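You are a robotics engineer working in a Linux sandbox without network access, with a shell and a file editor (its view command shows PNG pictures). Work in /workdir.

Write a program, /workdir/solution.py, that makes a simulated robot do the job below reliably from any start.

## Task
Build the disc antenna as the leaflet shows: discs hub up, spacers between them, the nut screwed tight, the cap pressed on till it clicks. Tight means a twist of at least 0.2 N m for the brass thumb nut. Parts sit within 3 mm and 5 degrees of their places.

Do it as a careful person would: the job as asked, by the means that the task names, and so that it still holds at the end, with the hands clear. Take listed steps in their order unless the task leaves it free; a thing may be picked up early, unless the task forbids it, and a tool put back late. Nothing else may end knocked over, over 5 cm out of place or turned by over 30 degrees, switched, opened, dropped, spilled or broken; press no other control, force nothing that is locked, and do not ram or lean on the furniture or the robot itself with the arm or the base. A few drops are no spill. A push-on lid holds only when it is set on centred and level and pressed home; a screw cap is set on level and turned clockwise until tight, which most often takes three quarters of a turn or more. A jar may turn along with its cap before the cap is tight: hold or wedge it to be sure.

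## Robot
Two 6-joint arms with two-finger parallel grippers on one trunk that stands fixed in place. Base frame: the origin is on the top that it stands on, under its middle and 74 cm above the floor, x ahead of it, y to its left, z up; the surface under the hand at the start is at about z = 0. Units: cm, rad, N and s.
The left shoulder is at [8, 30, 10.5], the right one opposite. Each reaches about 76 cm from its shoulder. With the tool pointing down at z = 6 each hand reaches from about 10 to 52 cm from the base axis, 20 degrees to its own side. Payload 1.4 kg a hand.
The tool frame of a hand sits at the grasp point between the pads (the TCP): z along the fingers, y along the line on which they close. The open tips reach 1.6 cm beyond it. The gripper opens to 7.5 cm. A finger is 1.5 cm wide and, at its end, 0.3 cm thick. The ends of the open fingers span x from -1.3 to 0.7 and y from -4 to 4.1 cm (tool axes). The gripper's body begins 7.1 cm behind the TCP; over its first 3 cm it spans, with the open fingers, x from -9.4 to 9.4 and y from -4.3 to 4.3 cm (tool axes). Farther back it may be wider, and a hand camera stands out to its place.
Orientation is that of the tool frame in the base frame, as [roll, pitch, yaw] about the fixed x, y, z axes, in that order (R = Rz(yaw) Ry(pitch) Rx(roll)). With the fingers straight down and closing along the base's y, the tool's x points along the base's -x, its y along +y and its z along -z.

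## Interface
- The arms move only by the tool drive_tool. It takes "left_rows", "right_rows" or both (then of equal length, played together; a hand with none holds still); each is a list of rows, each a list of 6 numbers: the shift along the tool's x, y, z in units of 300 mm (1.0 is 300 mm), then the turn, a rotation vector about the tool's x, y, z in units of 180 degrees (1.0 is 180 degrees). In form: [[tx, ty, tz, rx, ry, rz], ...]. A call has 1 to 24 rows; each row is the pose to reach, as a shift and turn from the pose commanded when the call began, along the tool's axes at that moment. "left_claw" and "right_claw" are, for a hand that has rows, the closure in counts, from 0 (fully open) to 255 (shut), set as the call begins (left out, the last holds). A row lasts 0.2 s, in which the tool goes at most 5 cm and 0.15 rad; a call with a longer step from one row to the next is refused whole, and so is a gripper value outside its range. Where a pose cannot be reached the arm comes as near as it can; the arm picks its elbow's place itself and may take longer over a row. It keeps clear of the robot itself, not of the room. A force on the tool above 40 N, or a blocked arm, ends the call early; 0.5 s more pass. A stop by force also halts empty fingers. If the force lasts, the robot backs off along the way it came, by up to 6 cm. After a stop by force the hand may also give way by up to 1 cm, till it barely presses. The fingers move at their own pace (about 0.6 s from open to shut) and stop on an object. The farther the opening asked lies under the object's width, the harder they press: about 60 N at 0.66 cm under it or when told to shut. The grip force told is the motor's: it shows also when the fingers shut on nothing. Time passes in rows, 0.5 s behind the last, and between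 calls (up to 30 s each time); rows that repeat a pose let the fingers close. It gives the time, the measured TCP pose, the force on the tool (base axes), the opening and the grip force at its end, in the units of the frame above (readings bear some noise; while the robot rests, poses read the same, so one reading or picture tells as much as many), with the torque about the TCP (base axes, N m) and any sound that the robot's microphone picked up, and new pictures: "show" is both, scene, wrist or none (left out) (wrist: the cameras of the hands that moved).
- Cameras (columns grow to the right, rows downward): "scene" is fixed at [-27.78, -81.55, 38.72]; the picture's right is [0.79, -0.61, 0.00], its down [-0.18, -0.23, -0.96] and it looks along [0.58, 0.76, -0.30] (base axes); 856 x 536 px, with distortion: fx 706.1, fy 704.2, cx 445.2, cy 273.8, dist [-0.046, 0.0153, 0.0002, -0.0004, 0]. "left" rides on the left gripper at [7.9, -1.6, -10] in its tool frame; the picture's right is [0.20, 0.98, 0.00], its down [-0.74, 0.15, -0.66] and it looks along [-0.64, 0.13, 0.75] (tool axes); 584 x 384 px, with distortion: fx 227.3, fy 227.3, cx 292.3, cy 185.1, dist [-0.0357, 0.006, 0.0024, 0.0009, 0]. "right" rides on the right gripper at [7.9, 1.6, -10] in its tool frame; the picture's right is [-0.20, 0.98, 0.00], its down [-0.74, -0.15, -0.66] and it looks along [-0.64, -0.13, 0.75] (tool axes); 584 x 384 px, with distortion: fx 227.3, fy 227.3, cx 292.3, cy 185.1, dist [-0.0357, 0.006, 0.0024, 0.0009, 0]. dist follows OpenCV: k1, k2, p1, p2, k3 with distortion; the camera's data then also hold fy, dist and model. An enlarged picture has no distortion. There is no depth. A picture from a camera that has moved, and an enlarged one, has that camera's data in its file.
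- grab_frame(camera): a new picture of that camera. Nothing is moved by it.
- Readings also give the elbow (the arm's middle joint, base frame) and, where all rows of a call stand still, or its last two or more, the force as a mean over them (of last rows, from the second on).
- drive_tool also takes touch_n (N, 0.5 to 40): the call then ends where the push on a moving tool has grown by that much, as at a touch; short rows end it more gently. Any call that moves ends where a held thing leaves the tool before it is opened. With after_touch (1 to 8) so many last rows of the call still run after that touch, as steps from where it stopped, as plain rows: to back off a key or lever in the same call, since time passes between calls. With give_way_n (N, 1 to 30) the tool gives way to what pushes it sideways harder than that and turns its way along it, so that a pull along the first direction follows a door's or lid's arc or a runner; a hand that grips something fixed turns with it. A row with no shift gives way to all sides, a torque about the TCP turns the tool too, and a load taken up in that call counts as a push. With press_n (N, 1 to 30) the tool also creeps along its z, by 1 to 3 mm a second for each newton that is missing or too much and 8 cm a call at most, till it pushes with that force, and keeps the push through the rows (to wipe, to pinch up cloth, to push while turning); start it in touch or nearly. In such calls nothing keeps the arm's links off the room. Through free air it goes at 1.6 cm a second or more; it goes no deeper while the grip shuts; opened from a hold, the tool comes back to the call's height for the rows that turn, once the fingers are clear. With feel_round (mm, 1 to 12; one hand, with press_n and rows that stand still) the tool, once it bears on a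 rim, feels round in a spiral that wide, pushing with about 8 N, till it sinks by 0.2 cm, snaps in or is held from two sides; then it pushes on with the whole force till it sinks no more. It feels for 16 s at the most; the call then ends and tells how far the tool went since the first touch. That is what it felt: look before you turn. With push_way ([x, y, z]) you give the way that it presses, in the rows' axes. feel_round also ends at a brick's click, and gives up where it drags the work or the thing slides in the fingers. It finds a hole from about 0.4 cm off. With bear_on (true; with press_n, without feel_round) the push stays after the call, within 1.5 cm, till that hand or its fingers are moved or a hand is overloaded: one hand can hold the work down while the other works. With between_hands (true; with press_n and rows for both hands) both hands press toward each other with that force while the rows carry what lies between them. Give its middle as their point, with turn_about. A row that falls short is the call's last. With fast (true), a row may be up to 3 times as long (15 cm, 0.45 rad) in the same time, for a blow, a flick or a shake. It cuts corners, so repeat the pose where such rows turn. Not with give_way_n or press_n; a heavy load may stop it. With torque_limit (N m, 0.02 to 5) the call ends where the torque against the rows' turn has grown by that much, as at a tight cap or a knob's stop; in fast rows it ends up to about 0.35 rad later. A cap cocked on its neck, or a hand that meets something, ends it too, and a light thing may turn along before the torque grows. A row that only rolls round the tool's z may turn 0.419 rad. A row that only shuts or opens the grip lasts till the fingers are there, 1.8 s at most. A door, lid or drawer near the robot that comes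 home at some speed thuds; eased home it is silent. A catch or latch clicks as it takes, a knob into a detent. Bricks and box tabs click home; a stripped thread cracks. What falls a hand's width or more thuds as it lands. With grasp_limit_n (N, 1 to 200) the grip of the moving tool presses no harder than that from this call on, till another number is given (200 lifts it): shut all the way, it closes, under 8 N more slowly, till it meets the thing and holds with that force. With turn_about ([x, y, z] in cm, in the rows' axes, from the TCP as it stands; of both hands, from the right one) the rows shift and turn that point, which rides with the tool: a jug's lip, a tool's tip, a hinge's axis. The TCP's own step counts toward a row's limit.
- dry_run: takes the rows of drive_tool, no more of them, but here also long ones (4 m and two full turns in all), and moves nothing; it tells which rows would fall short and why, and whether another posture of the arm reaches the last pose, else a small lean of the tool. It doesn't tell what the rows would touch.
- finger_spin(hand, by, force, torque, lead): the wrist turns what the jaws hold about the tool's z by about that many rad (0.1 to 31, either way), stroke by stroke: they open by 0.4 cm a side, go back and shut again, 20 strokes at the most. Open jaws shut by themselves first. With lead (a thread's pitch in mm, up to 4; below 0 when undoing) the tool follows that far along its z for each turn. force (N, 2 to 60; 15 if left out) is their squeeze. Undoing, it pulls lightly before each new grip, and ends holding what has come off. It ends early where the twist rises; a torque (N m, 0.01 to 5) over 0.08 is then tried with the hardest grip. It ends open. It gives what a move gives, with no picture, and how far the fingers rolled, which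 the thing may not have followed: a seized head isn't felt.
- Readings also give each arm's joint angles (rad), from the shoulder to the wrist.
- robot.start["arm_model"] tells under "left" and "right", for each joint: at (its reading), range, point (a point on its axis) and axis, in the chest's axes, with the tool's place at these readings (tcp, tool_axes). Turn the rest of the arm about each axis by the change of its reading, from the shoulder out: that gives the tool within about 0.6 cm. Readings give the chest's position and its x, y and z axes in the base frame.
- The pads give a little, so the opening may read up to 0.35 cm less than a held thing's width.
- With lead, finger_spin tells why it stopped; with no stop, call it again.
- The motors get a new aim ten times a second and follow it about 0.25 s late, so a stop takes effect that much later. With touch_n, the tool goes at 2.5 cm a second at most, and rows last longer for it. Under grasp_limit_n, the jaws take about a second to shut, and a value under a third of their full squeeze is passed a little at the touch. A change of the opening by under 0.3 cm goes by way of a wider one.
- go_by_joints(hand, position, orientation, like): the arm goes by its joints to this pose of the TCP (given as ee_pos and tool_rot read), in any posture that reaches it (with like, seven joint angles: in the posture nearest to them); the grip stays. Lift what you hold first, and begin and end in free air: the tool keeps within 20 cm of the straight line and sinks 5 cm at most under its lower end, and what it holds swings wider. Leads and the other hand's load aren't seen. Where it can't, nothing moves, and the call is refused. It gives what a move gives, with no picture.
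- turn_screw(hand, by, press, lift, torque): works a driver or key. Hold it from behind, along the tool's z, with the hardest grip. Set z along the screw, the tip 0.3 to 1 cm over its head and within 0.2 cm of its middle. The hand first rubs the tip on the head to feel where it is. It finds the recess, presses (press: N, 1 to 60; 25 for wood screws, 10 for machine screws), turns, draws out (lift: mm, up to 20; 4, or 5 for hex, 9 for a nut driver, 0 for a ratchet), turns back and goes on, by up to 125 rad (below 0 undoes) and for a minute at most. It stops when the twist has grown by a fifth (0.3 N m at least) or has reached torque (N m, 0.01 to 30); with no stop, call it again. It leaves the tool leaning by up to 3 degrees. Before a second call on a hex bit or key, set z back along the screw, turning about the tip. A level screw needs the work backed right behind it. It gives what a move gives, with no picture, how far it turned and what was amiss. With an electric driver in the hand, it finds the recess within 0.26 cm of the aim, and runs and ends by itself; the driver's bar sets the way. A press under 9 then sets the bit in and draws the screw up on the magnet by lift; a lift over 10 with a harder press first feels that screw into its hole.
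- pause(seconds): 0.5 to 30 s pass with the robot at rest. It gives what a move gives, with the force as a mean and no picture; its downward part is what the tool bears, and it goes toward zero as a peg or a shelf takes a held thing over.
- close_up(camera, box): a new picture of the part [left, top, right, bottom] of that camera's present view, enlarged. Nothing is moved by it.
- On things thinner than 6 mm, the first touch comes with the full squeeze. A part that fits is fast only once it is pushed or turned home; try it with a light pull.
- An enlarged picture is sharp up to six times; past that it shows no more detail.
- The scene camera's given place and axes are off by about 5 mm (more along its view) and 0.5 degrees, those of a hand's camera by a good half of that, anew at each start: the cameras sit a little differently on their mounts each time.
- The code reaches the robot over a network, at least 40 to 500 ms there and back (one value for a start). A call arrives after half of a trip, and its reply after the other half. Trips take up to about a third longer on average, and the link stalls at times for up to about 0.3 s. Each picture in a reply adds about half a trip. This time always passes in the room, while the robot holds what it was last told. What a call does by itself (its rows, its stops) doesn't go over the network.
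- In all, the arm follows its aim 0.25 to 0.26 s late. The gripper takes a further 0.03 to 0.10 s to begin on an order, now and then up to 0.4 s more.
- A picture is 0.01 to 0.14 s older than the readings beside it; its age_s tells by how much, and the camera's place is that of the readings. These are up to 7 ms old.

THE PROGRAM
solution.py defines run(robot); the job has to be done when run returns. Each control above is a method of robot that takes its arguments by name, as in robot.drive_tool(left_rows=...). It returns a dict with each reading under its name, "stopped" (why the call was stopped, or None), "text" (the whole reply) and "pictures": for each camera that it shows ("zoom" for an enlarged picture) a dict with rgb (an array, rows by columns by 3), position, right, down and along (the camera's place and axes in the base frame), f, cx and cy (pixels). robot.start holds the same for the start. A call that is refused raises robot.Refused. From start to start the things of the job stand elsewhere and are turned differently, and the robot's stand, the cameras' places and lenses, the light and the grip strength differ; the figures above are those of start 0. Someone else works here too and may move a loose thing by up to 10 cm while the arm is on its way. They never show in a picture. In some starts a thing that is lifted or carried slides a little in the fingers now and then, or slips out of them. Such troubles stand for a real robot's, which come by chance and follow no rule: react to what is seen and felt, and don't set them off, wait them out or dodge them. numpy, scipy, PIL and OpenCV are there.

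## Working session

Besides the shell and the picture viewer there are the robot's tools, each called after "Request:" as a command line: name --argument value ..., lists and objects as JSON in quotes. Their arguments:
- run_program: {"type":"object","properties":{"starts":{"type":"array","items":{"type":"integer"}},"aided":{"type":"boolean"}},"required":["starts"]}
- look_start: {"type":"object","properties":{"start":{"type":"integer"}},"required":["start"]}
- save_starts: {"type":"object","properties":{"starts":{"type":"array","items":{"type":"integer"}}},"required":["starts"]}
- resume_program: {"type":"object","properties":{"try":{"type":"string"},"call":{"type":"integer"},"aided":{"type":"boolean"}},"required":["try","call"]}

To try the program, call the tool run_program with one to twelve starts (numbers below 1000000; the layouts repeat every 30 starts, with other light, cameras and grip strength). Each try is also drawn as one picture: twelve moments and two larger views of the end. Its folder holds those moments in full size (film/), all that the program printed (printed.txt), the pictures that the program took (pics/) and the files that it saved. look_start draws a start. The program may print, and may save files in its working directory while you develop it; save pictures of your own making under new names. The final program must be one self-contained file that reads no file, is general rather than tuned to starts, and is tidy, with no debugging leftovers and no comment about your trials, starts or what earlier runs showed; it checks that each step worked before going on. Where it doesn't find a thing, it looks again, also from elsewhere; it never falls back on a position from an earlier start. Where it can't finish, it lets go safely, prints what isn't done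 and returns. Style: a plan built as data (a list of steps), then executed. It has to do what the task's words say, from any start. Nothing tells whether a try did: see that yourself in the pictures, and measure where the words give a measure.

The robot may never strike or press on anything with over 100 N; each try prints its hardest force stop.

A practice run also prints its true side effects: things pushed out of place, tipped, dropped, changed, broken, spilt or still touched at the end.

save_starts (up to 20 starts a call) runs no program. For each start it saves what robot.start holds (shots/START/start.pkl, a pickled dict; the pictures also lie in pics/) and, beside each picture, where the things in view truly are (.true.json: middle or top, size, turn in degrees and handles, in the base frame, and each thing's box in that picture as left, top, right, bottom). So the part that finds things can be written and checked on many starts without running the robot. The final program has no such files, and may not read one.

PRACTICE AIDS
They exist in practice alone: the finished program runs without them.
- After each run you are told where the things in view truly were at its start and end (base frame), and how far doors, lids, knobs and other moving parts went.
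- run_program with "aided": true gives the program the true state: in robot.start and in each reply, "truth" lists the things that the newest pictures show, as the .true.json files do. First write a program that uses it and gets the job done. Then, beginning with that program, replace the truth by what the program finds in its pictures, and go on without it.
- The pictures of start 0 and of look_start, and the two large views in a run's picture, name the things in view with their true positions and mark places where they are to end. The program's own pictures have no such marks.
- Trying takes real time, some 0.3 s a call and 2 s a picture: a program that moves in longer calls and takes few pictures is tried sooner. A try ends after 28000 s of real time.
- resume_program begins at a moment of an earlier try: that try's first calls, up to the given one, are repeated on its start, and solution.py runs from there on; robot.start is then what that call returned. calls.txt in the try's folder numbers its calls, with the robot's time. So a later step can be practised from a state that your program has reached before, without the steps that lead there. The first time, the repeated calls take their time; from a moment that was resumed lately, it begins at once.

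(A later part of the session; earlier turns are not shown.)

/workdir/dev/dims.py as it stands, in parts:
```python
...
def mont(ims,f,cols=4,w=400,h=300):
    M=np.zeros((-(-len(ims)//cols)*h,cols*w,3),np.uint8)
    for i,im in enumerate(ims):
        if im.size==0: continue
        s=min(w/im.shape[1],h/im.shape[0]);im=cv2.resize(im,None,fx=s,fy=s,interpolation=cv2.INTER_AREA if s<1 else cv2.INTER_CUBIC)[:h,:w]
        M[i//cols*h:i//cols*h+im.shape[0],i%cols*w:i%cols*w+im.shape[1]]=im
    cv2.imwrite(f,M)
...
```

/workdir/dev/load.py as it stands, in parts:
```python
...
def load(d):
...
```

```bash
cd /workdir && ls -la . src dev runs && cat src/a_geom.py
```

```text
.:
total 44
drwxr-xr-x  8 agent agent 4096 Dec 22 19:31 .
drwxr-xr-x 22 root  root  4096 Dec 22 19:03 ..
drwxr-xr-x  2 agent agent 4096 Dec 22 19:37 dev
drwxr-xr-x  2 agent agent 4096 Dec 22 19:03 pics
drwxr-xr-x 13 agent agent 4096 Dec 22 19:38 runs
drwxr-xr-x 32 agent agent 4096 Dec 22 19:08 shots
-rw-r--r--  1 agent agent 4189 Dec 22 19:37 solution.py
drwxr-xr-x  2 agent agent 4096 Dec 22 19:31 src
drwxr-xr-x  3 agent agent 4096 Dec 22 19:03 start0

dev:
total 56
drwxr-xr-x 2 agent agent 4096 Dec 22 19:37 .
drwxr-xr-x 8 agent agent 4096 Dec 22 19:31 ..
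-rw-r--r-- 1 agent agent 3818 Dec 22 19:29 base.py
-rw-r--r-- 1 agent agent 2837 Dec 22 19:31 dims.py
-rw-r--r-- 1 agent agent 2499 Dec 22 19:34 dims2.py
-rw-r--r-- 1 agent agent 1099 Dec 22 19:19 e1.py
-rw-r--r-- 1 agent agent 1424 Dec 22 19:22 e2.py
-rw-r--r-- 1 agent agent 1720 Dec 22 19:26 e3.py
-rw-r--r-- 1 agent agent  371 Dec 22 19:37 e4.py
-rw-r--r-- 1 agent agent 1483 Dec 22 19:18 kin.py
-rw-r--r-- 1 agent agent  691 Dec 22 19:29 load.py
-rw-r--r-- 1 agent agent  545 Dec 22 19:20 mont.py
-rw-r--r-- 1 agent agent 3254 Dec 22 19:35 study.py
-rw-r--r-- 1 agent agent 2018 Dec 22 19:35 study2.py

runs:
total 52
drwxr-xr-x 13 agent agent 4096 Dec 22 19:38 .
drwxr-xr-x  8 agent agent 4096 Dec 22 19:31 ..
drwxr-xr-x  3 agent agent 4096 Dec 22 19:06 002_start1
drwxr-xr-x  4 agent agent 4096 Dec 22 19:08 004_start10
drwxr-xr-x  4 agent agent 4096 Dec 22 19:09 005_start6
drwxr-xr-x  4 agent agent 4096 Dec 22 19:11 006_start6
drwxr-xr-x  4 agent agent 4096 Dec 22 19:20 007_start9
drwxr-xr-x  4 agent agent 4096 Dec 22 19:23 008_start9
drwxr-xr-x  4 agent agent 4096 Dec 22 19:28 009_start16
drwxr-xr-x  4 agent agent 4096 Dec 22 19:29 009_start2
drwxr-xr-x  4 agent agent 4096 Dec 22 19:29 009_start9
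drwxr-xr-x  4 agent agent 4096 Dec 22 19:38 010_start2
drwxr-xr-x  4 agent agent 4096 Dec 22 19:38 010_start7

src:
total 20
drwxr-xr-x 2 agent agent  4096 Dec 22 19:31 .
drwxr-xr-x 8 agent agent  4096 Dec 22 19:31 ..
-rw-r--r-- 1 agent agent 10217 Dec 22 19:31 a_geom.py
import cv2
import numpy as np
from scipy import ndimage
from scipy.optimize import least_squares
from scipy.spatial.transform import Rotation

UP = np.array([0.0, 0.0, 1.0])
DEG = np.pi / 180
norm = np.linalg.norm


# ---------------------------------------------------------------- geometry

def unit(v):
    return v / norm(v, axis=-1, keepdims=True)


def spin(rotvec):
    return cv2.Rodrigues(np.asarray(rotvec, float))[0]


def rotvec(R):
    return Rotation.from_matrix(R).as_rotvec()


def swing(a, b):
    """The shortest turn that takes the direction a to b."""
    c = np.cross(a, b)
    return spin(c * np.arctan2(norm(c), a @ b) / max(norm(c), 1e-12))


def angle(a, b):
    return np.arctan2(norm(np.cross(a, b)), a @ b)


def heading(azimuth):
    return np.array([np.cos(azimuth), np.sin(azimuth), 0.0])


def leaning(azimuth, lean):
    """Tool axes for fingers that point down and lean toward an azimuth, closing level."""
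    return spin(UP * azimuth) @ spin([0, -lean, 0]) @ np.diag([-1.0, 1.0, -1.0])


class View:
    """A picture with its camera, placed in some frame."""

    def __init__(self, picture, eye, axes):
        self.picture, self.eye, self.axes = picture, eye, axes
        self.rgb = picture["rgb"].astype(np.float32)
        self.size = np.array(self.rgb.shape[1::-1])
        self.focal = np.array([picture["f"], picture.get("fy", picture["f"])])
        self.centre = np.array([picture["cx"], picture["cy"]])
        self.dist = np.asarray(picture.get("dist", np.zeros(5)), float)

    def bend(self, xy):
        k1, k2, p1, p2, k3 = self.dist
        x, y = xy[..., 0], xy[..., 1]
        r2 = np.minimum(x * x + y * y, 4.0)
        radial = 1 + r2 * (k1 + r2 * (k2 + r2 * k3))
        return np.stack([x * radial + 2 * p1 * x * y + p2 * (r2 + 2 * x * x),
                         y * radial + 2 * p2 * x * y + p1 * (r2 + 2 * y * y)], -1)

    def project(self, points):
        local = (np.asarray(points) - self.eye) @ self.axes
        return self.bend(local[..., :2] / np.maximum(local[..., 2:], 0.1)) * self.focal + self.centre

    def rays(self, pixels):
        seen = (np.asarray(pixels, float) - self.centre) / self.focal
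        xy = seen
        for _ in range(5):
            xy = xy + seen - self.bend(xy)
        return unit(np.concatenate([xy, np.ones_like(xy[..., :1])], -1)) @ self.axes.T

    def on_level(self, pixels, z):
        rays = self.rays(pixels)
        return self.eye + rays * (z - self.eye[2]) / np.minimum(rays[..., 2:], -0.02)

    def inside(self, pixels, margin=0):
        return np.all((pixels >= margin) & (pixels <= self.size - 1 - margin), -1)

    def scale(self, point):
        """Pixels to the centimetre at a point."""
        return self.focal[0] / max((point - self.eye) @ self.axes[:, 2], 0.1)


def sample(image, pixels):
    flat = pixels.reshape(len(pixels), -1, 2).astype(np.float32)
    values = cv2.remap(image, flat, None, cv2.INTER_LINEAR, borderMode=cv2.BORDER_REPLICATE)
    return values.reshape(pixels.shape[:-1] + image.shape[2:])


class Solid:
    """A turned part: cones (radius below, radius above, from, to) and rings (radius, height)."""

    def __init__(self, cones, rings=()):
        self.cones, self.rings = cones, rings
        self.radius = max(max(c[:2]) for c in cones)
        self.height = max(c[3] for c in cones)
        self.middle = (self.height + min(c[2] for c in cones)) / 2

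    def hides(self, points, eye):
        """Which points, in the part's own axes, lie behind or in it."""
        way = eye - points
        way[:, 2] = np.where(np.abs(way[:, 2]) < 1e-6, 1e-6, way[:, 2])
        nearest = -(points[:, :2] * way[:, :2]).sum(1) / np.maximum((way[:, :2] ** 2).sum(1), 1e-9)
        hidden = np.zeros(len(points), bool)
        for r0, r1, z0, z1 in self.cones:
            a, b = (z0 + 0.002 - points[:, 2]) / way[:, 2], (z1 - 0.002 - points[:, 2]) / way[:, 2]
            first, last = np.maximum(np.minimum(a, b), 0), np.maximum(a, b)
            for t in (first, last, np.clip(nearest, first, last)):
                p = points + way * t[:, None]
                radius = r0 + (r1 - r0) * (p[:, 2] - z0) / (z1 - z0)
                hidden |= (last > first) & (norm(p[:, :2], axis=1) < radius - 0.002)
        return hidden

    def edges(self, base, axis, eye, step):
        """Visible edge points with their directions, about a step apart."""
        frame = swing(UP, axis) if axis[2] > -0.99 else np.diag([1.0, -1.0, -1.0])
        eye = (eye - base) @ frame
        circles = sorted({(c[0], c[2]) for c in self.cones} | {(c[1], c[3]) for c in self.cones}
                         | set(self.rings))
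        points, ways = [], []
        for r, z in circles:
            a = np.linspace(0, 2 * np.pi, int(np.clip(2 * np.pi * r / step, 16, 200)), endpoint=False)
            points.append(np.c_[r * np.cos(a), r * np.sin(a), 0 * a + z])
            ways.append(np.c_[-np.sin(a), np.cos(a), 0 * a])
        for r0, r1, z0, z1 in self.cones:
            at_eye = (r0 + (r1 - r0) * (eye[2] - z0) / (z1 - z0)) / max(norm(eye[:2]), 1e-6)
            count = int((z1 - z0) / step)
            if abs(at_eye) < 1 and count:
                t = (np.arange(count)[:, None] + 0.5) / count
                for side in (-1, 1):
                    out = heading(np.arctan2(eye[1], eye[0]) + side * np.arccos(at_eye))
                    low, high = out * r0 + UP * z0, out * r1 + UP * z1
                    points.append(low + (high - low) * t)
                    ways.append(np.tile(unit(high - low), (count, 1)))
        points, ways = np.vstack(points), np.vstack(ways)
        seen = ~self.hides(points, eye)
        return base + points[seen] @ frame.T, ways[seen] @ frame.T

    def silhouette(self, view, base, axis):
        frame = swing(UP, axis) if axis[2] > -0.99 else np.diag([1.0, -1.0, -1.0])
        a = np.linspace(0, 2 * np.pi, 40, endpoint=False)
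        ring = np.c_[np.cos(a), np.sin(a), 0 * a]
        mask = np.zeros(view.rgb.shape[:2], np.uint8)
        for r0, r1, z0, z1 in self.cones:
            rim = base + np.vstack([ring * r0 + UP * z0, ring * r1 + UP * z1]) @ frame.T
            pixels = np.clip(view.project(rim), -3000, 3000)
            cv2.fillConvexPoly(mask, cv2.convexHull(np.int32(pixels * 16)), 1, shift=4)
        return mask > 0


def edge_candidates(image, pixels, normals, reach):
    """For each pixel, the offsets along its normal at which the picture has edges, and their strength."""
    steps = np.arange(-reach - 1, reach + 1.01, 0.5)
    along = np.array([-1.5, 0, 1.5])[:, None] * (normals[:, None, None, ::-1] * [1, -1])
    lines = sample(image, pixels[:, None, None] + steps[:, None, None] * normals[:, None, None] + along)
    lines = lines.mean(2).reshape(len(pixels), len(steps), -1)
    slope = norm(ndimage.gaussian_filter1d(lines, 1.4, axis=1, order=1, mode="nearest"), axis=2) * 2
    before, here, after = slope[:, :-2], slope[:, 1:-1], slope[:, 2:]
    peak = (here > before) & (here >= after)
    offsets = steps[1:-1] + 0.25 * (before - after) / np.minimum(before - 2 * here + after, -1e-6)
    strength = np.where(peak, np.clip((here - 1.5) / (here + 6.0), 0, None), 0)
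    best = np.argsort(-strength, 1)[:, :6]
    return np.take_along_axis(offsets, best, 1), np.take_along_axis(strength, best, 1)


def rigid_slopes(view, points, ways, pivot):
    """Pixels and normals of edge points, and their shift along the normal for a small rigid motion."""
    pixels = view.project(points)
    normals = unit(view.project(points + 0.01 * ways) - pixels + 1e-9)[:, ::-1] * [1, -1]
    shift = np.stack([((view.project(points + 0.01 * e) - pixels) * normals).sum(1) * 100
                      for e in np.eye(3)], 1)
    return pixels, normals, np.hstack([shift, np.cross(points - pivot, shift)])


def settle_edges(slopes, offsets, strength, prior, pull, start, widths):
    """Soft matching of model edges to picture edges, ever narrower; gives the motion and its certainty."""
    motion = start
    for width in widths:
        for _ in range(3):
            miss = offsets - (slopes @ motion)[:, None]
            odds = strength * np.exp(-0.5 * (miss / width) ** 2)
            share = odds / (odds.sum(1, keepdims=True) + 0.08)
            weight = share.sum(1) / (3 * width) ** 2
            certainty = (slopes.T * weight) @ slopes
            motion = np.linalg.solve(certainty + prior,
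                                     slopes.T @ (share * offsets).sum(1) / (3 * width) ** 2 + prior @ pull)
    miss = offsets - (slopes @ motion)[:, None]
    support = (np.minimum(strength / 0.4, 1) * np.exp(-0.5 * (miss / 1.0) ** 2)).max(1)
    return motion, certainty, support


class Fit:
    """Where a part is: the middle of its underside, its axis, and the share of its edges that were found."""

    def __init__(self, base, axis, score=0.0, certainty=None):
        self.base, self.axis, self.score, self.certainty = base, axis, score, certainty


def fit_solid(view, solid, base, axis, shift_sd, turn_sd, reach, blocked=None):
    """Lay a part's edges on those of the picture, starting at most reach pixels off."""
    prior = np.diag(1 / np.r_[np.ones(3) * shift_sd, np.ones(3) * turn_sd] ** 2)
    middle = first_middle = base + axis * solid.middle
    first_axis, fit = axis, Fit(base, axis)
    for reach in (reach, max(reach / 2, 3), 3):
        points, ways = solid.edges(fit.base, fit.axis, view.eye, 4 / view.scale(middle))
        pixels, normals, slopes = rigid_slopes(view, points, ways, middle)
        usable = view.inside(pixels, 3)
        if blocked is not None:
            usable &= sample(blocked, pixels[:, None])[:, 0] == 0
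        if usable.sum() < 12:
            return Fit(base, axis)
        offsets, strength = edge_candidates(view.rgb, pixels[usable], normals[usable], reach)
        motion, certainty, support = settle_edges(
            slopes[usable], offsets, strength, prior, np.r_[first_middle - middle, np.cross(fit.axis, first_axis)],
            np.zeros(6), np.geomspace(reach / 2, 0.6, 5))
        middle, new_axis = middle + motion[:3], spin(motion[3:]) @ fit.axis
        fit = Fit(middle - new_axis * solid.middle, new_axis, support.mean(), certainty)
    return fit
```

```bash
cd /workdir && cat dev/base.py dev/e4.py dev/load.py dev/dims.py dev/dims2.py dev/mont.py
```

```text
import numpy as np, cv2, pickle, time
from scipy.spatial.transform import Rotation as Rot
from scipy.optimize import least_squares
np.set_printoptions(precision=3, suppress=True, linewidth=200)
def rv(v): return Rot.from_rotvec(v).as_matrix()
def lg(R): return Rot.from_matrix(R).as_rotvec()
def toolR(az,tilt):
    return rv([0,0,az])@rv([0,-tilt,0])@np.diag([-1.,1,-1])
class Kin:
    def __init__(s,m,chest=(0,0,10.5)):
        k=[0,1,3,4,5,6]
        s.at=np.array(m['at'])[k]; s.rng=np.array(m['range'])[k]
        s.pt=np.array(m['point'])[k]+chest; s.ax=np.array(m['axis'])[k]; s.ax/=np.linalg.norm(s.ax,axis=1)[:,None]
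        s.tcp=np.array(m['tcp'])+chest; s.R=Rot.from_matrix(np.array(m['tool_axes']).T).as_matrix()
    def fk(s,q):
        R=np.eye(3);t=np.zeros(3)
        for i in range(6):
            r=rv(s.ax[i]*(q[i]-s.at[i]))
            t=t+R@(s.pt[i]-r@s.pt[i]);R=R@r
        return R@s.tcp+t,R@s.R
    def ik(s,p,R,q0=None):
        def f(q):
            a,b=s.fk(q); return np.r_[a-p,20*lg(b@R.T)]
        r=least_squares(f,s.at if q0 is None else np.clip(q0,s.rng[:,0]+1e-4,s.rng[:,1]-1e-4),bounds=(s.rng[:,0],s.rng[:,1]))
        return r.x,np.linalg.norm(r.fun)
LOG=[]
class H:
    def __init__(s,robot,n):
        s.robot=robot;s.n=n;s.kin=Kin(robot.start['arm_model'][n]);s.read(robot.start);s.cp,s.cR=s.p.copy(),s.R.copy()
    def read(s,r):
        s.r=r;s.p=np.array(r[s.n+'_ee_pos']);s.R=Rot.from_euler('xyz',r[s.n+'_tool_rot']).as_matrix()
        s.q=np.array(r[s.n+'_joint angles'])[[0,1,3,4,5,6]];s.F=np.array(r[s.n+'_force']);s.w=r[s.n+'_width']
    def rows(s,poses,claw=None,**kw):
        rows=[[float(x) for x in np.r_[s.cR.T@(p-s.cp)/30,lg(s.cR.T@R)/np.pi]] for p,R in poses]
        a={s.n+'_rows':rows,**kw}
        if claw is not None:a[s.n+'_claw']=int(claw)
        r=s.robot.drive_tool(**a);s.read(r)
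        s.cp,s.cR=np.array(poses[-1][0],float),poses[-1][1]
        LOG.append(dict(hand=s.n,cp=s.cp.copy(),cR=s.cR.copy(),n=len(rows),kw=kw,r={k:v for k,v in r.items() if k!='pictures'}))
        s.short='out of reach' in r['text']
        if r['stopped'] or s.short:
            print('STOP',r['stopped'],[l for l in r['text'].split('\n') if 'reach' in l]);s.cp,s.cR=s.p.copy(),s.R.copy()
        return r
    def go(s,p,R=None,claw=None,step=3.,hold=0,**kw):
        R=s.cR if R is None else R;p=np.array(p,float)
        w=lg(s.cR.T@R);n=int(max(1,np.ceil(np.linalg.norm(p-s.cp)/step),np.ceil(np.linalg.norm(w)/.13)))
        P=[(s.cp+(p-s.cp)*i/n,s.cR@rv(w*i/n)) for i in range(1,n+1)]+[(p,R)]*hold
        while P:
            r=s.rows(P[:24],claw,**kw);P=P[24:]
            if r['stopped'] or s.short:break
        return r
    def err(s): return np.r_[s.p-s.cp,np.degrees(lg(s.R@s.cR.T))]
def proj(p,P):
    d=np.array(P)-p['position']
    return np.array([p['cx']+p['f']*(d@p['right'])/(d@p['along']), p['cy']+p['f']*(d@p['down'])/(d@p['along'])])
def zoom(robot,cam,c,w,h=None):
    W,Hh=(856,536) if cam=='scene' else (584,384)
    h=h or w*Hh/W
    x=min(max(c[0]-w/2,0),W-w);y=min(max(c[1]-h/2,0),Hh-h)
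    r=robot.close_up(camera=cam,box=[int(x),int(y),int(x+w),int(y+h)])
    LOG.append(dict(zoom=cam,r={k:v for k,v in r.items() if k!='pictures'}))
    return r['pictures']['zoom']
def save(): pickle.dump(LOG,open('log.pkl','wb'))

def cam(h):
    r=h.robot.grab_frame(camera=h.n)
    LOG.append(dict(grab=h.n,r={k:v for k,v in r.items() if k!='pictures'}))
    return r['pictures'][h.n]
def pick_az(h,P,tilt):
    b=np.array([6,30 if h.n=='left' else -30]);rad=np.arctan2(P[1]-b[1],P[0]-b[0])
    for d in sorted(np.arange(-1.6,1.61,.1),key=abs):
        az=rad+d;u=np.array([np.cos(az),np.sin(az)])
        if np.linalg.norm(P[:2]-12.5*u-b)>12.5 and abs((P[:2]-12.5*u)[1])>20 and h.kin.ik(P+[0,0,1.5],toolR(az,tilt))[1]<.01: return az
    return rad
def run(robot):
    L,R=H(robot,'left'),H(robot,'right')
    for h,sg in [(L,1),(R,-1)]:
        h.go([22,36*sg,14],toolR(sg*1.3,0),hold=2)
        for claw in [0,100,200]:
            h.go(h.cp,claw=claw,hold=5)
            c=cam(h)
            for s in (1,-1):
                zoom(robot,h.n,proj(c,h.p+h.R@[.5,s*(h.w/2+.2),.6]),97);LOG[-1]['what']=(claw,s)
    save()
import json,glob,pickle,cv2,numpy as np
def pic(f):
    p=json.load(open(f[:-4]+'.json'))
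    for k in ['position','right','down','along','dist']:
        if k in p:p[k]=np.array(p[k],float)
    p['rgb']=cv2.imread(f)[...,::-1].copy();p['file']=f
    return p
def load(d):
    L=pickle.load(open(d+'/log.pkl','rb'))
    fs=sorted([f for f in glob.glob(d+'/pics/*.png') if '/000_' not in f],key=lambda f:int(f.split('/')[-1].split('_')[0]))
    E=[e for e in L if 'zoom' in e or 'grab' in e]
    assert len(E)==len(fs),(len(E),len(fs))
    for e,f in zip(E,fs):e['file']=f
    last=None
    for e in L:
        if 'cp' in e:last=e['r']
        elif 'file' in e:e['state']=last
    return L,E
import sys;sys.path[:0]=['dev','src']
from load import *
from a_geom import *
np.set_printoptions(precision=3,suppress=True,linewidth=200)
def view(p): return View(p,p['position'],np.stack([p['right'],p['down'],p['along']],1))
def disc(r): return Solid([(r,r,0,.15),(.8,.8,.15,1.2)],[(.36,1.2)])
S={'large silver disc':disc(4.8),'copper disc':disc(3.4),'gold disc':disc(2.7),'small silver disc':disc(2.1),
'short white spacer':Solid([(.75,.75,0,1.1)],[(.36,1.1)]),'long black spacer':Solid([(.75,.75,0,2.)],[(.36,2.)]),
'brass thumb nut':Solid([(.8,.8,0,.4),(1.3,1.3,.4,1.4)],[(.33,1.4)]),'red tip cap':Solid([(.7,.7,0,1.35),(.7,.5,1.35,1.6)])}
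def draw(v,solid,fit,k=2,col=(255,0,255)):
    im=cv2.resize(v.picture['rgb'][...,::-1],None,fx=k,fy=k,interpolation=cv2.INTER_CUBIC)
    P,_=solid.edges(fit.base,fit.axis,v.eye,6/v.scale(fit.base))
    px=(v.project(P)+.5)*k-.5
    for x,y in px: cv2.circle(im,(int(x*16),int(y*16)),12,col,-1,cv2.LINE_AA,4)
    lo=np.maximum(px.min(0)-20,0).astype(int);hi=(px.max(0)+20).astype(int)
    return im[lo[1]:hi[1],lo[0]:hi[0]]
def mont(ims,f,cols=4,w=400,h=300):
    M=np.zeros((-(-len(ims)//cols)*h,cols*w,3),np.uint8)
    for i,im in enumerate(ims):
        if im.size==0: continue
        s=min(w/im.shape[1],h/im.shape[0]);im=cv2.resize(im,None,fx=s,fy=s,interpolation=cv2.INTER_AREA if s<1 else cv2.INTER_CUBIC)[:h,:w]
        M[i//cols*h:i//cols*h+im.shape[0],i%cols*w:i%cols*w+im.shape[1]]=im
    cv2.imwrite(f,M)
def initial(v,solid,P,grey):
    f=cv2.GaussianBlur(v.rgb,(0,0),1.5)+3
    fg=np.log(f[...,0]/f[...,1])-grey>-.13
    fg=ndimage.binary_opening(ndimage.binary_fill_holes(fg),iterations=4)
    lab,n=ndimage.label(fg)
    c=v.project(P);best=None
    a0=solid.silhouette(v,P*[1,1,0]+UP*.4,UP).sum()
    for i in range(1,n+1):
        m=lab==i;cm=np.array(ndimage.center_of_mass(m))[::-1];cost=norm(cm-c)/100+3*abs(np.log(m.sum()/a0))
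        if best is None or cost<best[0]:best=(cost,m,cm)
    _,m,cm=best;b=P*[1,1,0]+UP*.4
    for _ in range(4):
        s=solid.silhouette(v,b,UP);cs=np.array(ndimage.center_of_mass(s))[::-1]
        d=norm(b-v.eye)*np.sqrt(s.sum()/m.sum());b=v.eye+v.rays(v.project(b)+cm-cs)*d
    return b
if __name__=='__main__':
  ims=[]
  for s in [9,16,2]:
    L,E=load(f'runs/009_start{s}')
    for i,e in enumerate(E):
        if isinstance(e.get('what'),dict):
            t=e['what'];v=view(pic(e['file']));solid=S[t['name']]
            w=pic(E[i-1]['file'])['rgb'][335:375,230:350].reshape(-1,3).mean(0)+3
            b=initial(v,solid,np.array(t['centre']),np.log(w[0]/w[1]))
            fit=fit_solid(v,solid,b,UP,1,5*DEG,10)
            print(s,e['zoom'],t['name'][:12],t['centre'][:2],fit.base-np.r_[t['centre'][:2],.4],np.cross(UP,fit.axis)/DEG,round(fit.score,2))
            if s==9:ims.append(draw(v,solid,fit))
  mont(ims,'/tmp/a.png')
from dims import *
def initial(v,solid,P,grey,dark):
    f=cv2.GaussianBlur(v.rgb,(0,0),1.5)+3
    fg=np.log(f[...,0]/f[...,1])-grey>-.13
    if dark: fg|=f[...,1]<.45*np.median(f[...,1])
    fg=ndimage.binary_opening(ndimage.binary_fill_holes(fg),iterations=4)
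    lab,n=ndimage.label(fg)
    c=v.project(P);best=None
    a0=solid.silhouette(v,P*[1,1,0]+UP*.4,UP).sum()
    for i in range(1,n+1):
        m=lab==i;cm=np.array(ndimage.center_of_mass(m))[::-1];cost=norm(cm-c)/100+3*abs(np.log(m.sum()/a0))
        if best is None or cost<best[0]:best=(cost,m,cm)
    _,m,cm=best;b=P*[1,1,0]+UP*.4
    for _ in range(4):
        s=solid.silhouette(v,b,UP);cs=np.array(ndimage.center_of_mass(s))[::-1]
        d=norm(b-v.eye)*np.sqrt(s.sum()/m.sum());b=v.eye+v.rays(v.project(b)+cm-cs)*d
    return b
D=[]
for s in [9,16,2]:
    L,E=load(f'runs/009_start{s}')
    for i,e in enumerate(E):
        if isinstance(e.get('what'),dict):
            t=e['what'];v=view(pic(e['file']));solid=S[t['name']]
            w=pic(E[i-1]['file'])['rgb'][335:375,230:350].reshape(-1,3).mean(0)+3
            b=initial(v,solid,np.array(t['centre']),np.log(w[0]/w[1]),'black' in t['name'])
            fit=fit_solid(v,solid,b,UP,1,5*DEG,10)
            D.append((s,e,t,v,fit))
            if 'black' in t['name']:print(s,e['zoom'],t['name'][:12],t['centre'][:2],fit.base-np.r_[t['centre'][:2],.4],np.cross(UP,fit.axis)/DEG,round(fit.score,2))
pickle.dump(D,open('/tmp/D.pkl','wb'))
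def tune(name,make,x0,steps):
    dd=[d for d in D if name in d[2]['name']][:8]
    def sc(x):
        so=make(*x);return np.mean([fit_solid(d[3],so,d[4].base,d[4].axis,1,5*DEG,6).score for d in dd])
    x=np.array(x0,float);best=sc(x)
    for k in [1,1,.5,.25]:
        for i in range(len(x)):
            for sg in (1,-1):
                while True:
                    y=x.copy();y[i]+=sg*k*steps[i];b=sc(y)
                    if b>best:x,best=y,b
                    else:break
    print(name,x,best);return make(*x)
for n,r in [('large',4.8),('copper',3.4),('gold',2.7),('small',2.1)]:
    tune(n,lambda t,h,H,o:Solid([(r,r,0,t),(h,h,t,H)],[(o,H)]),[.15,.8,1.2,.38],[.02,.02,.02,.02])
tune('white',lambda H,o:Solid([(.75,.75,0,H)],[(o,H)]),[1.1,.38],[.02,.02])
tune('black',lambda H,o:Solid([(.75,.75,0,H)],[(o,H)]),[2,.38],[.02,.02])
tune('nut',lambda a,o:Solid([(.8,.8,0,a),(1.28,1.28,a,1.4)],[(o,1.4)]),[.4,.33],[.02,.02])
tune('cap',lambda a,b,c,H:Solid([(.7,.7,0,b),(.7,c,b,H)],[(.7,a)]),[1.1,1.4,.5,1.65],[.03,.03,.03,.03])
import sys,cv2,numpy as np
out=sys.argv[1];cols=int(sys.argv[2]);w=int(sys.argv[3]);fs=sys.argv[4:]
ims=[]
for f in fs:
    im=cv2.imread(f);s=w/im.shape[1];im=cv2.resize(im,(w,int(im.shape[0]*s)),interpolation=cv2.INTER_AREA if s<1 else cv2.INTER_CUBIC)
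    cv2.putText(im,f.split('/')[-1][:-4],(3,14),0,.45,(0,255,255),1);ims.append(im)
h=max(i.shape[0] for i in ims);rows=-(-len(ims)//cols)
M=np.zeros((h*rows,w*cols,3),np.uint8)
for i,im in enumerate(ims):M[(i//cols)*h:(i//cols)*h+im.shape[0],(i%cols)*w:(i%cols+1)*w]=im
cv2.imwrite(out,M)
```

```bash
cd /workdir && ls runs/010_start2/pics runs/010_start7/pics | head -80; python dev/mont.py /tmp/a.png 4 440 $(ls runs/010_start2/pics/*zoom*.png)
```

```text
runs/010_start2/pics:
000_left.json
000_left.png
000_right.json
000_right.png
000_scene.json
000_scene.png
003_left.json
003_left.png
004_zoom.json
004_zoom.png
005_zoom.json
005_zoom.png
008_left.json
008_left.png
009_zoom.json
009_zoom.png
010_zoom.json
010_zoom.png
012_left.json
012_left.png
013_zoom.json
013_zoom.png
014_zoom.json
014_zoom.png
018_right.json
018_right.png
019_zoom.json
019_zoom.png
020_zoom.json
020_zoom.png
022_right.json
022_right.png
023_zoom.json
023_zoom.png
024_zoom.json
024_zoom.png
027_right.json
027_right.png
028_zoom.json
028_zoom.png
029_zoom.json
029_zoom.png

runs/010_start7/pics:
000_left.json
000_left.png
000_right.json
000_right.png
000_scene.json
000_scene.png
003_left.json
003_left.png
004_zoom.json
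004_zoom.png
005_zoom.json
005_zoom.png
008_left.json
008_left.png
009_zoom.json
009_zoom.png
010_zoom.json
010_zoom.png
012_left.json
012_left.png
013_zoom.json
013_zoom.png
014_zoom.json
014_zoom.png
018_right.json
018_right.png
019_zoom.json
019_zoom.png
020_zoom.json
020_zoom.png
022_right.json
022_right.png
023_zoom.json
023_zoom.png
024_zoom.json
```

View /tmp/a.png

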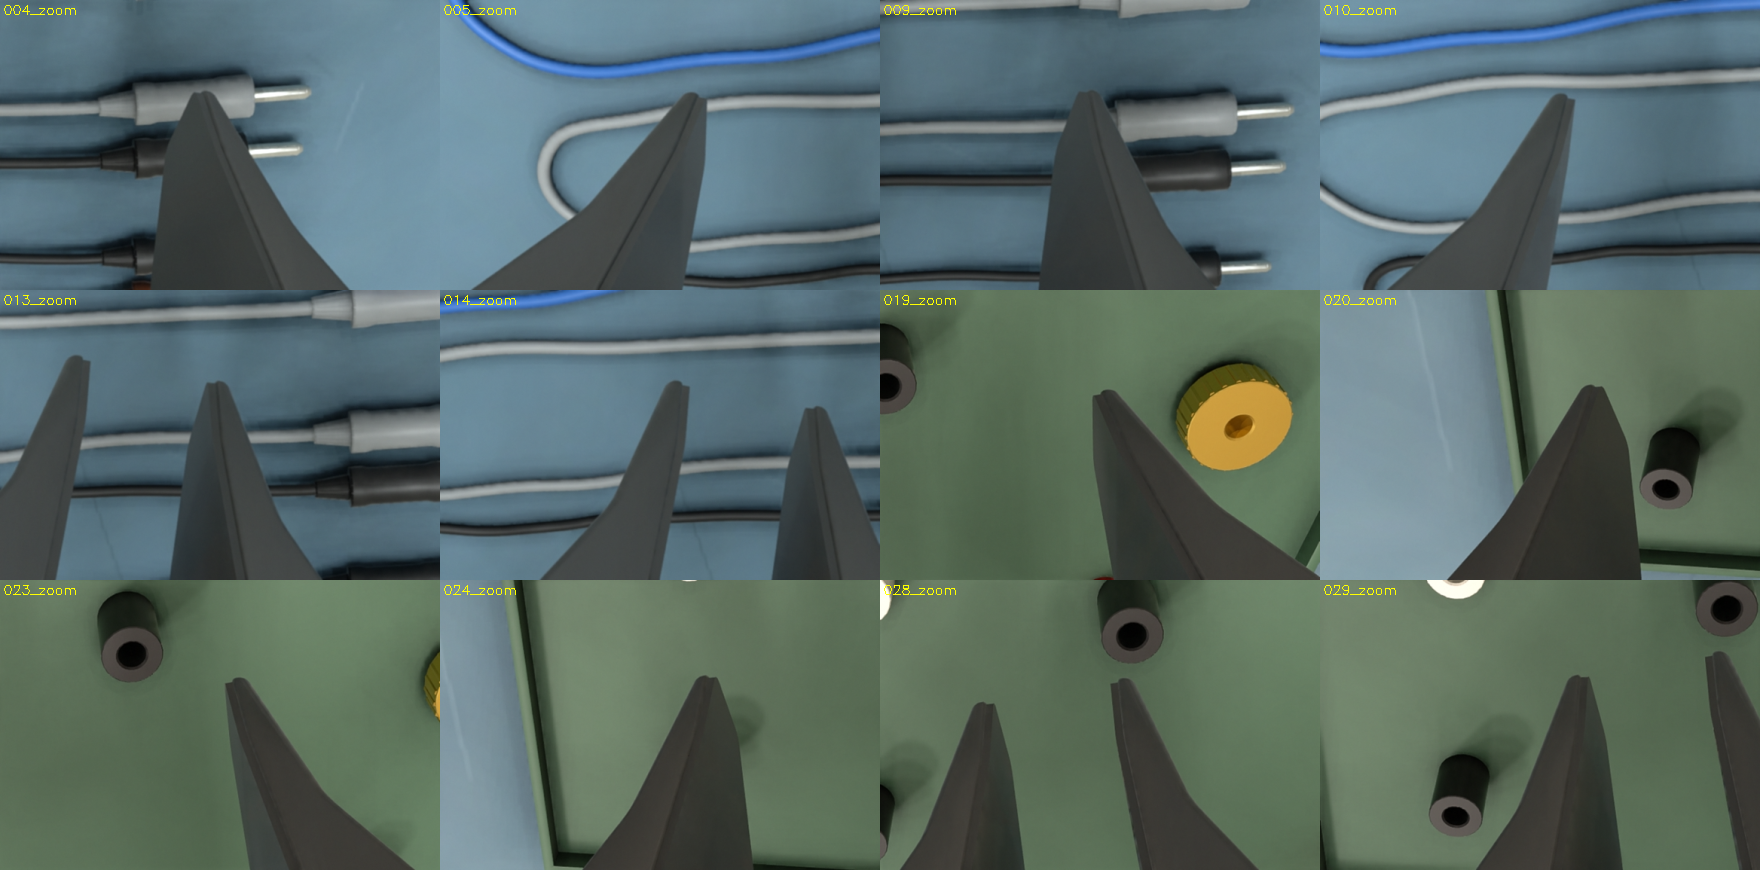

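```bash
cd /workdir && cat dev/e3.py && python - <<'E'
import sys;sys.path[:0]=['dev','src']
from load import *
fs=[]
for s in [9,16,2]:
    L,E=load(f'runs/009_start{s}')
    for e in E:
        if e.get('what')=='rod': fs.append(e['file'])
print(len(fs),fs)
import os
os.system('python dev/mont.py /tmp/a.png 3 584 '+' '.join(fs[:12]))
E
```

```text
def run(robot):
    L,R=H(robot,'left'),H(robot,'right')
    TT=robot.start['truth'];LOG.append(dict(truth=TT,model=robot.start['arm_model']))
    foot=np.array(TT[0]['centre'])
    for h,sg in [(L,1),(R,-1)]:
        for p,az,t in [([34,30*sg,17],0,.1),([24,30*sg,17],0,0),([22,30*sg,15],-sg*.6,0),([26,34*sg,16],sg*.5,0.1),([26,30*sg,17],-sg*.9,.1),([30,30*sg,12],0,0.4)]:
            h.go(p,toolR(az,t),claw=255);cam(h)
        for t in TT:
            k=t['name'];P=np.array(t['centre'])
            if P[1]*sg<0 or 'foot' in k or 'tray' in k or 'lead' in k or 'leaf' in k: continue
            az=pick_az(h,P,np.radians(35))
            h.go(P+[0,0,8],toolR(az,np.radians(35)),claw=100)
            u=np.array([np.cos(az),np.sin(az),0])
            h.go(P+[0,0,5.5])
            c=cam(h)
            zoom(robot,h.n,proj(c,P),260 if 'large' in k else 200 if 'disc' in k else 130)
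            LOG[-1]['what']=t
            h.go(P+[0,0,9])
        az=np.arctan2(foot[1]-30*sg,foot[0]-6);u=np.array([np.cos(az),np.sin(az),0])
        tip=np.array([foot[0],foot[1],20.7])
        T=np.radians(42 if np.hypot(foot[1]-30*sg,foot[0]-6)>47 else 35)
        h.go([30,30*sg,20],toolR(0,T))
        h.go([30,30*sg,26],toolR(0,T))
        h.go(tip-u*6+[0,0,5],toolR(az,T));c=cam(h)
        h.go(tip-u*8+[0,0,-1],toolR(az,T));c=cam(h);zoom(robot,h.n,proj(c,tip*[1,1,0.1]),180)
        h.go(tip-u*6+[0,0,3],toolR(az,T));c=cam(h)
        for d in [[0,0,0],[.5,0,0],[0,.5,0],[0,0,0]]:
            h.go(tip+[0,0,4]+d,toolR(az,T))
            c=cam(h);zoom(robot,h.n,proj(c,tip-[0,0,1]),97);LOG[-1]['what']='rod'
        h.go(tip-u*6+[0,0,5])
        h.go([30,30*sg,26],toolR(0,T))
        h.go([26,32*sg,17],toolR(0,0.2))
    save()
24 ['runs/009_start9/pics/057_zoom.png', 'runs/009_start9/pics/060_zoom.png', 'runs/009_start9/pics/063_zoom.png', 'runs/009_start9/pics/066_zoom.png', 'runs/009_start9/pics/144_zoom.png', 'runs/009_start9/pics/148_zoom.png', 'runs/009_start9/pics/151_zoom.png', 'runs/009_start9/pics/154_zoom.png', 'runs/009_start16/pics/055_zoom.png', 'runs/009_start16/pics/058_zoom.png', 'runs/009_start16/pics/061_zoom.png', 'runs/009_start16/pics/065_zoom.png', 'runs/009_start16/pics/135_zoom.png', 'runs/009_start16/pics/138_zoom.png', 'runs/009_start16/pics/142_zoom.png', 'runs/009_start16/pics/145_zoom.png', 'runs/009_start2/pics/055_zoom.png', 'runs/009_start2/pics/058_zoom.png', 'runs/009_start2/pics/062_zoom.png', 'runs/009_start2/pics/065_zoom.png', 'runs/009_start2/pics/141_zoom.png', 'runs/009_start2/pics/144_zoom.png', 'runs/009_start2/pics/148_zoom.png', 'runs/009_start2/pics/151_zoom.png']
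```

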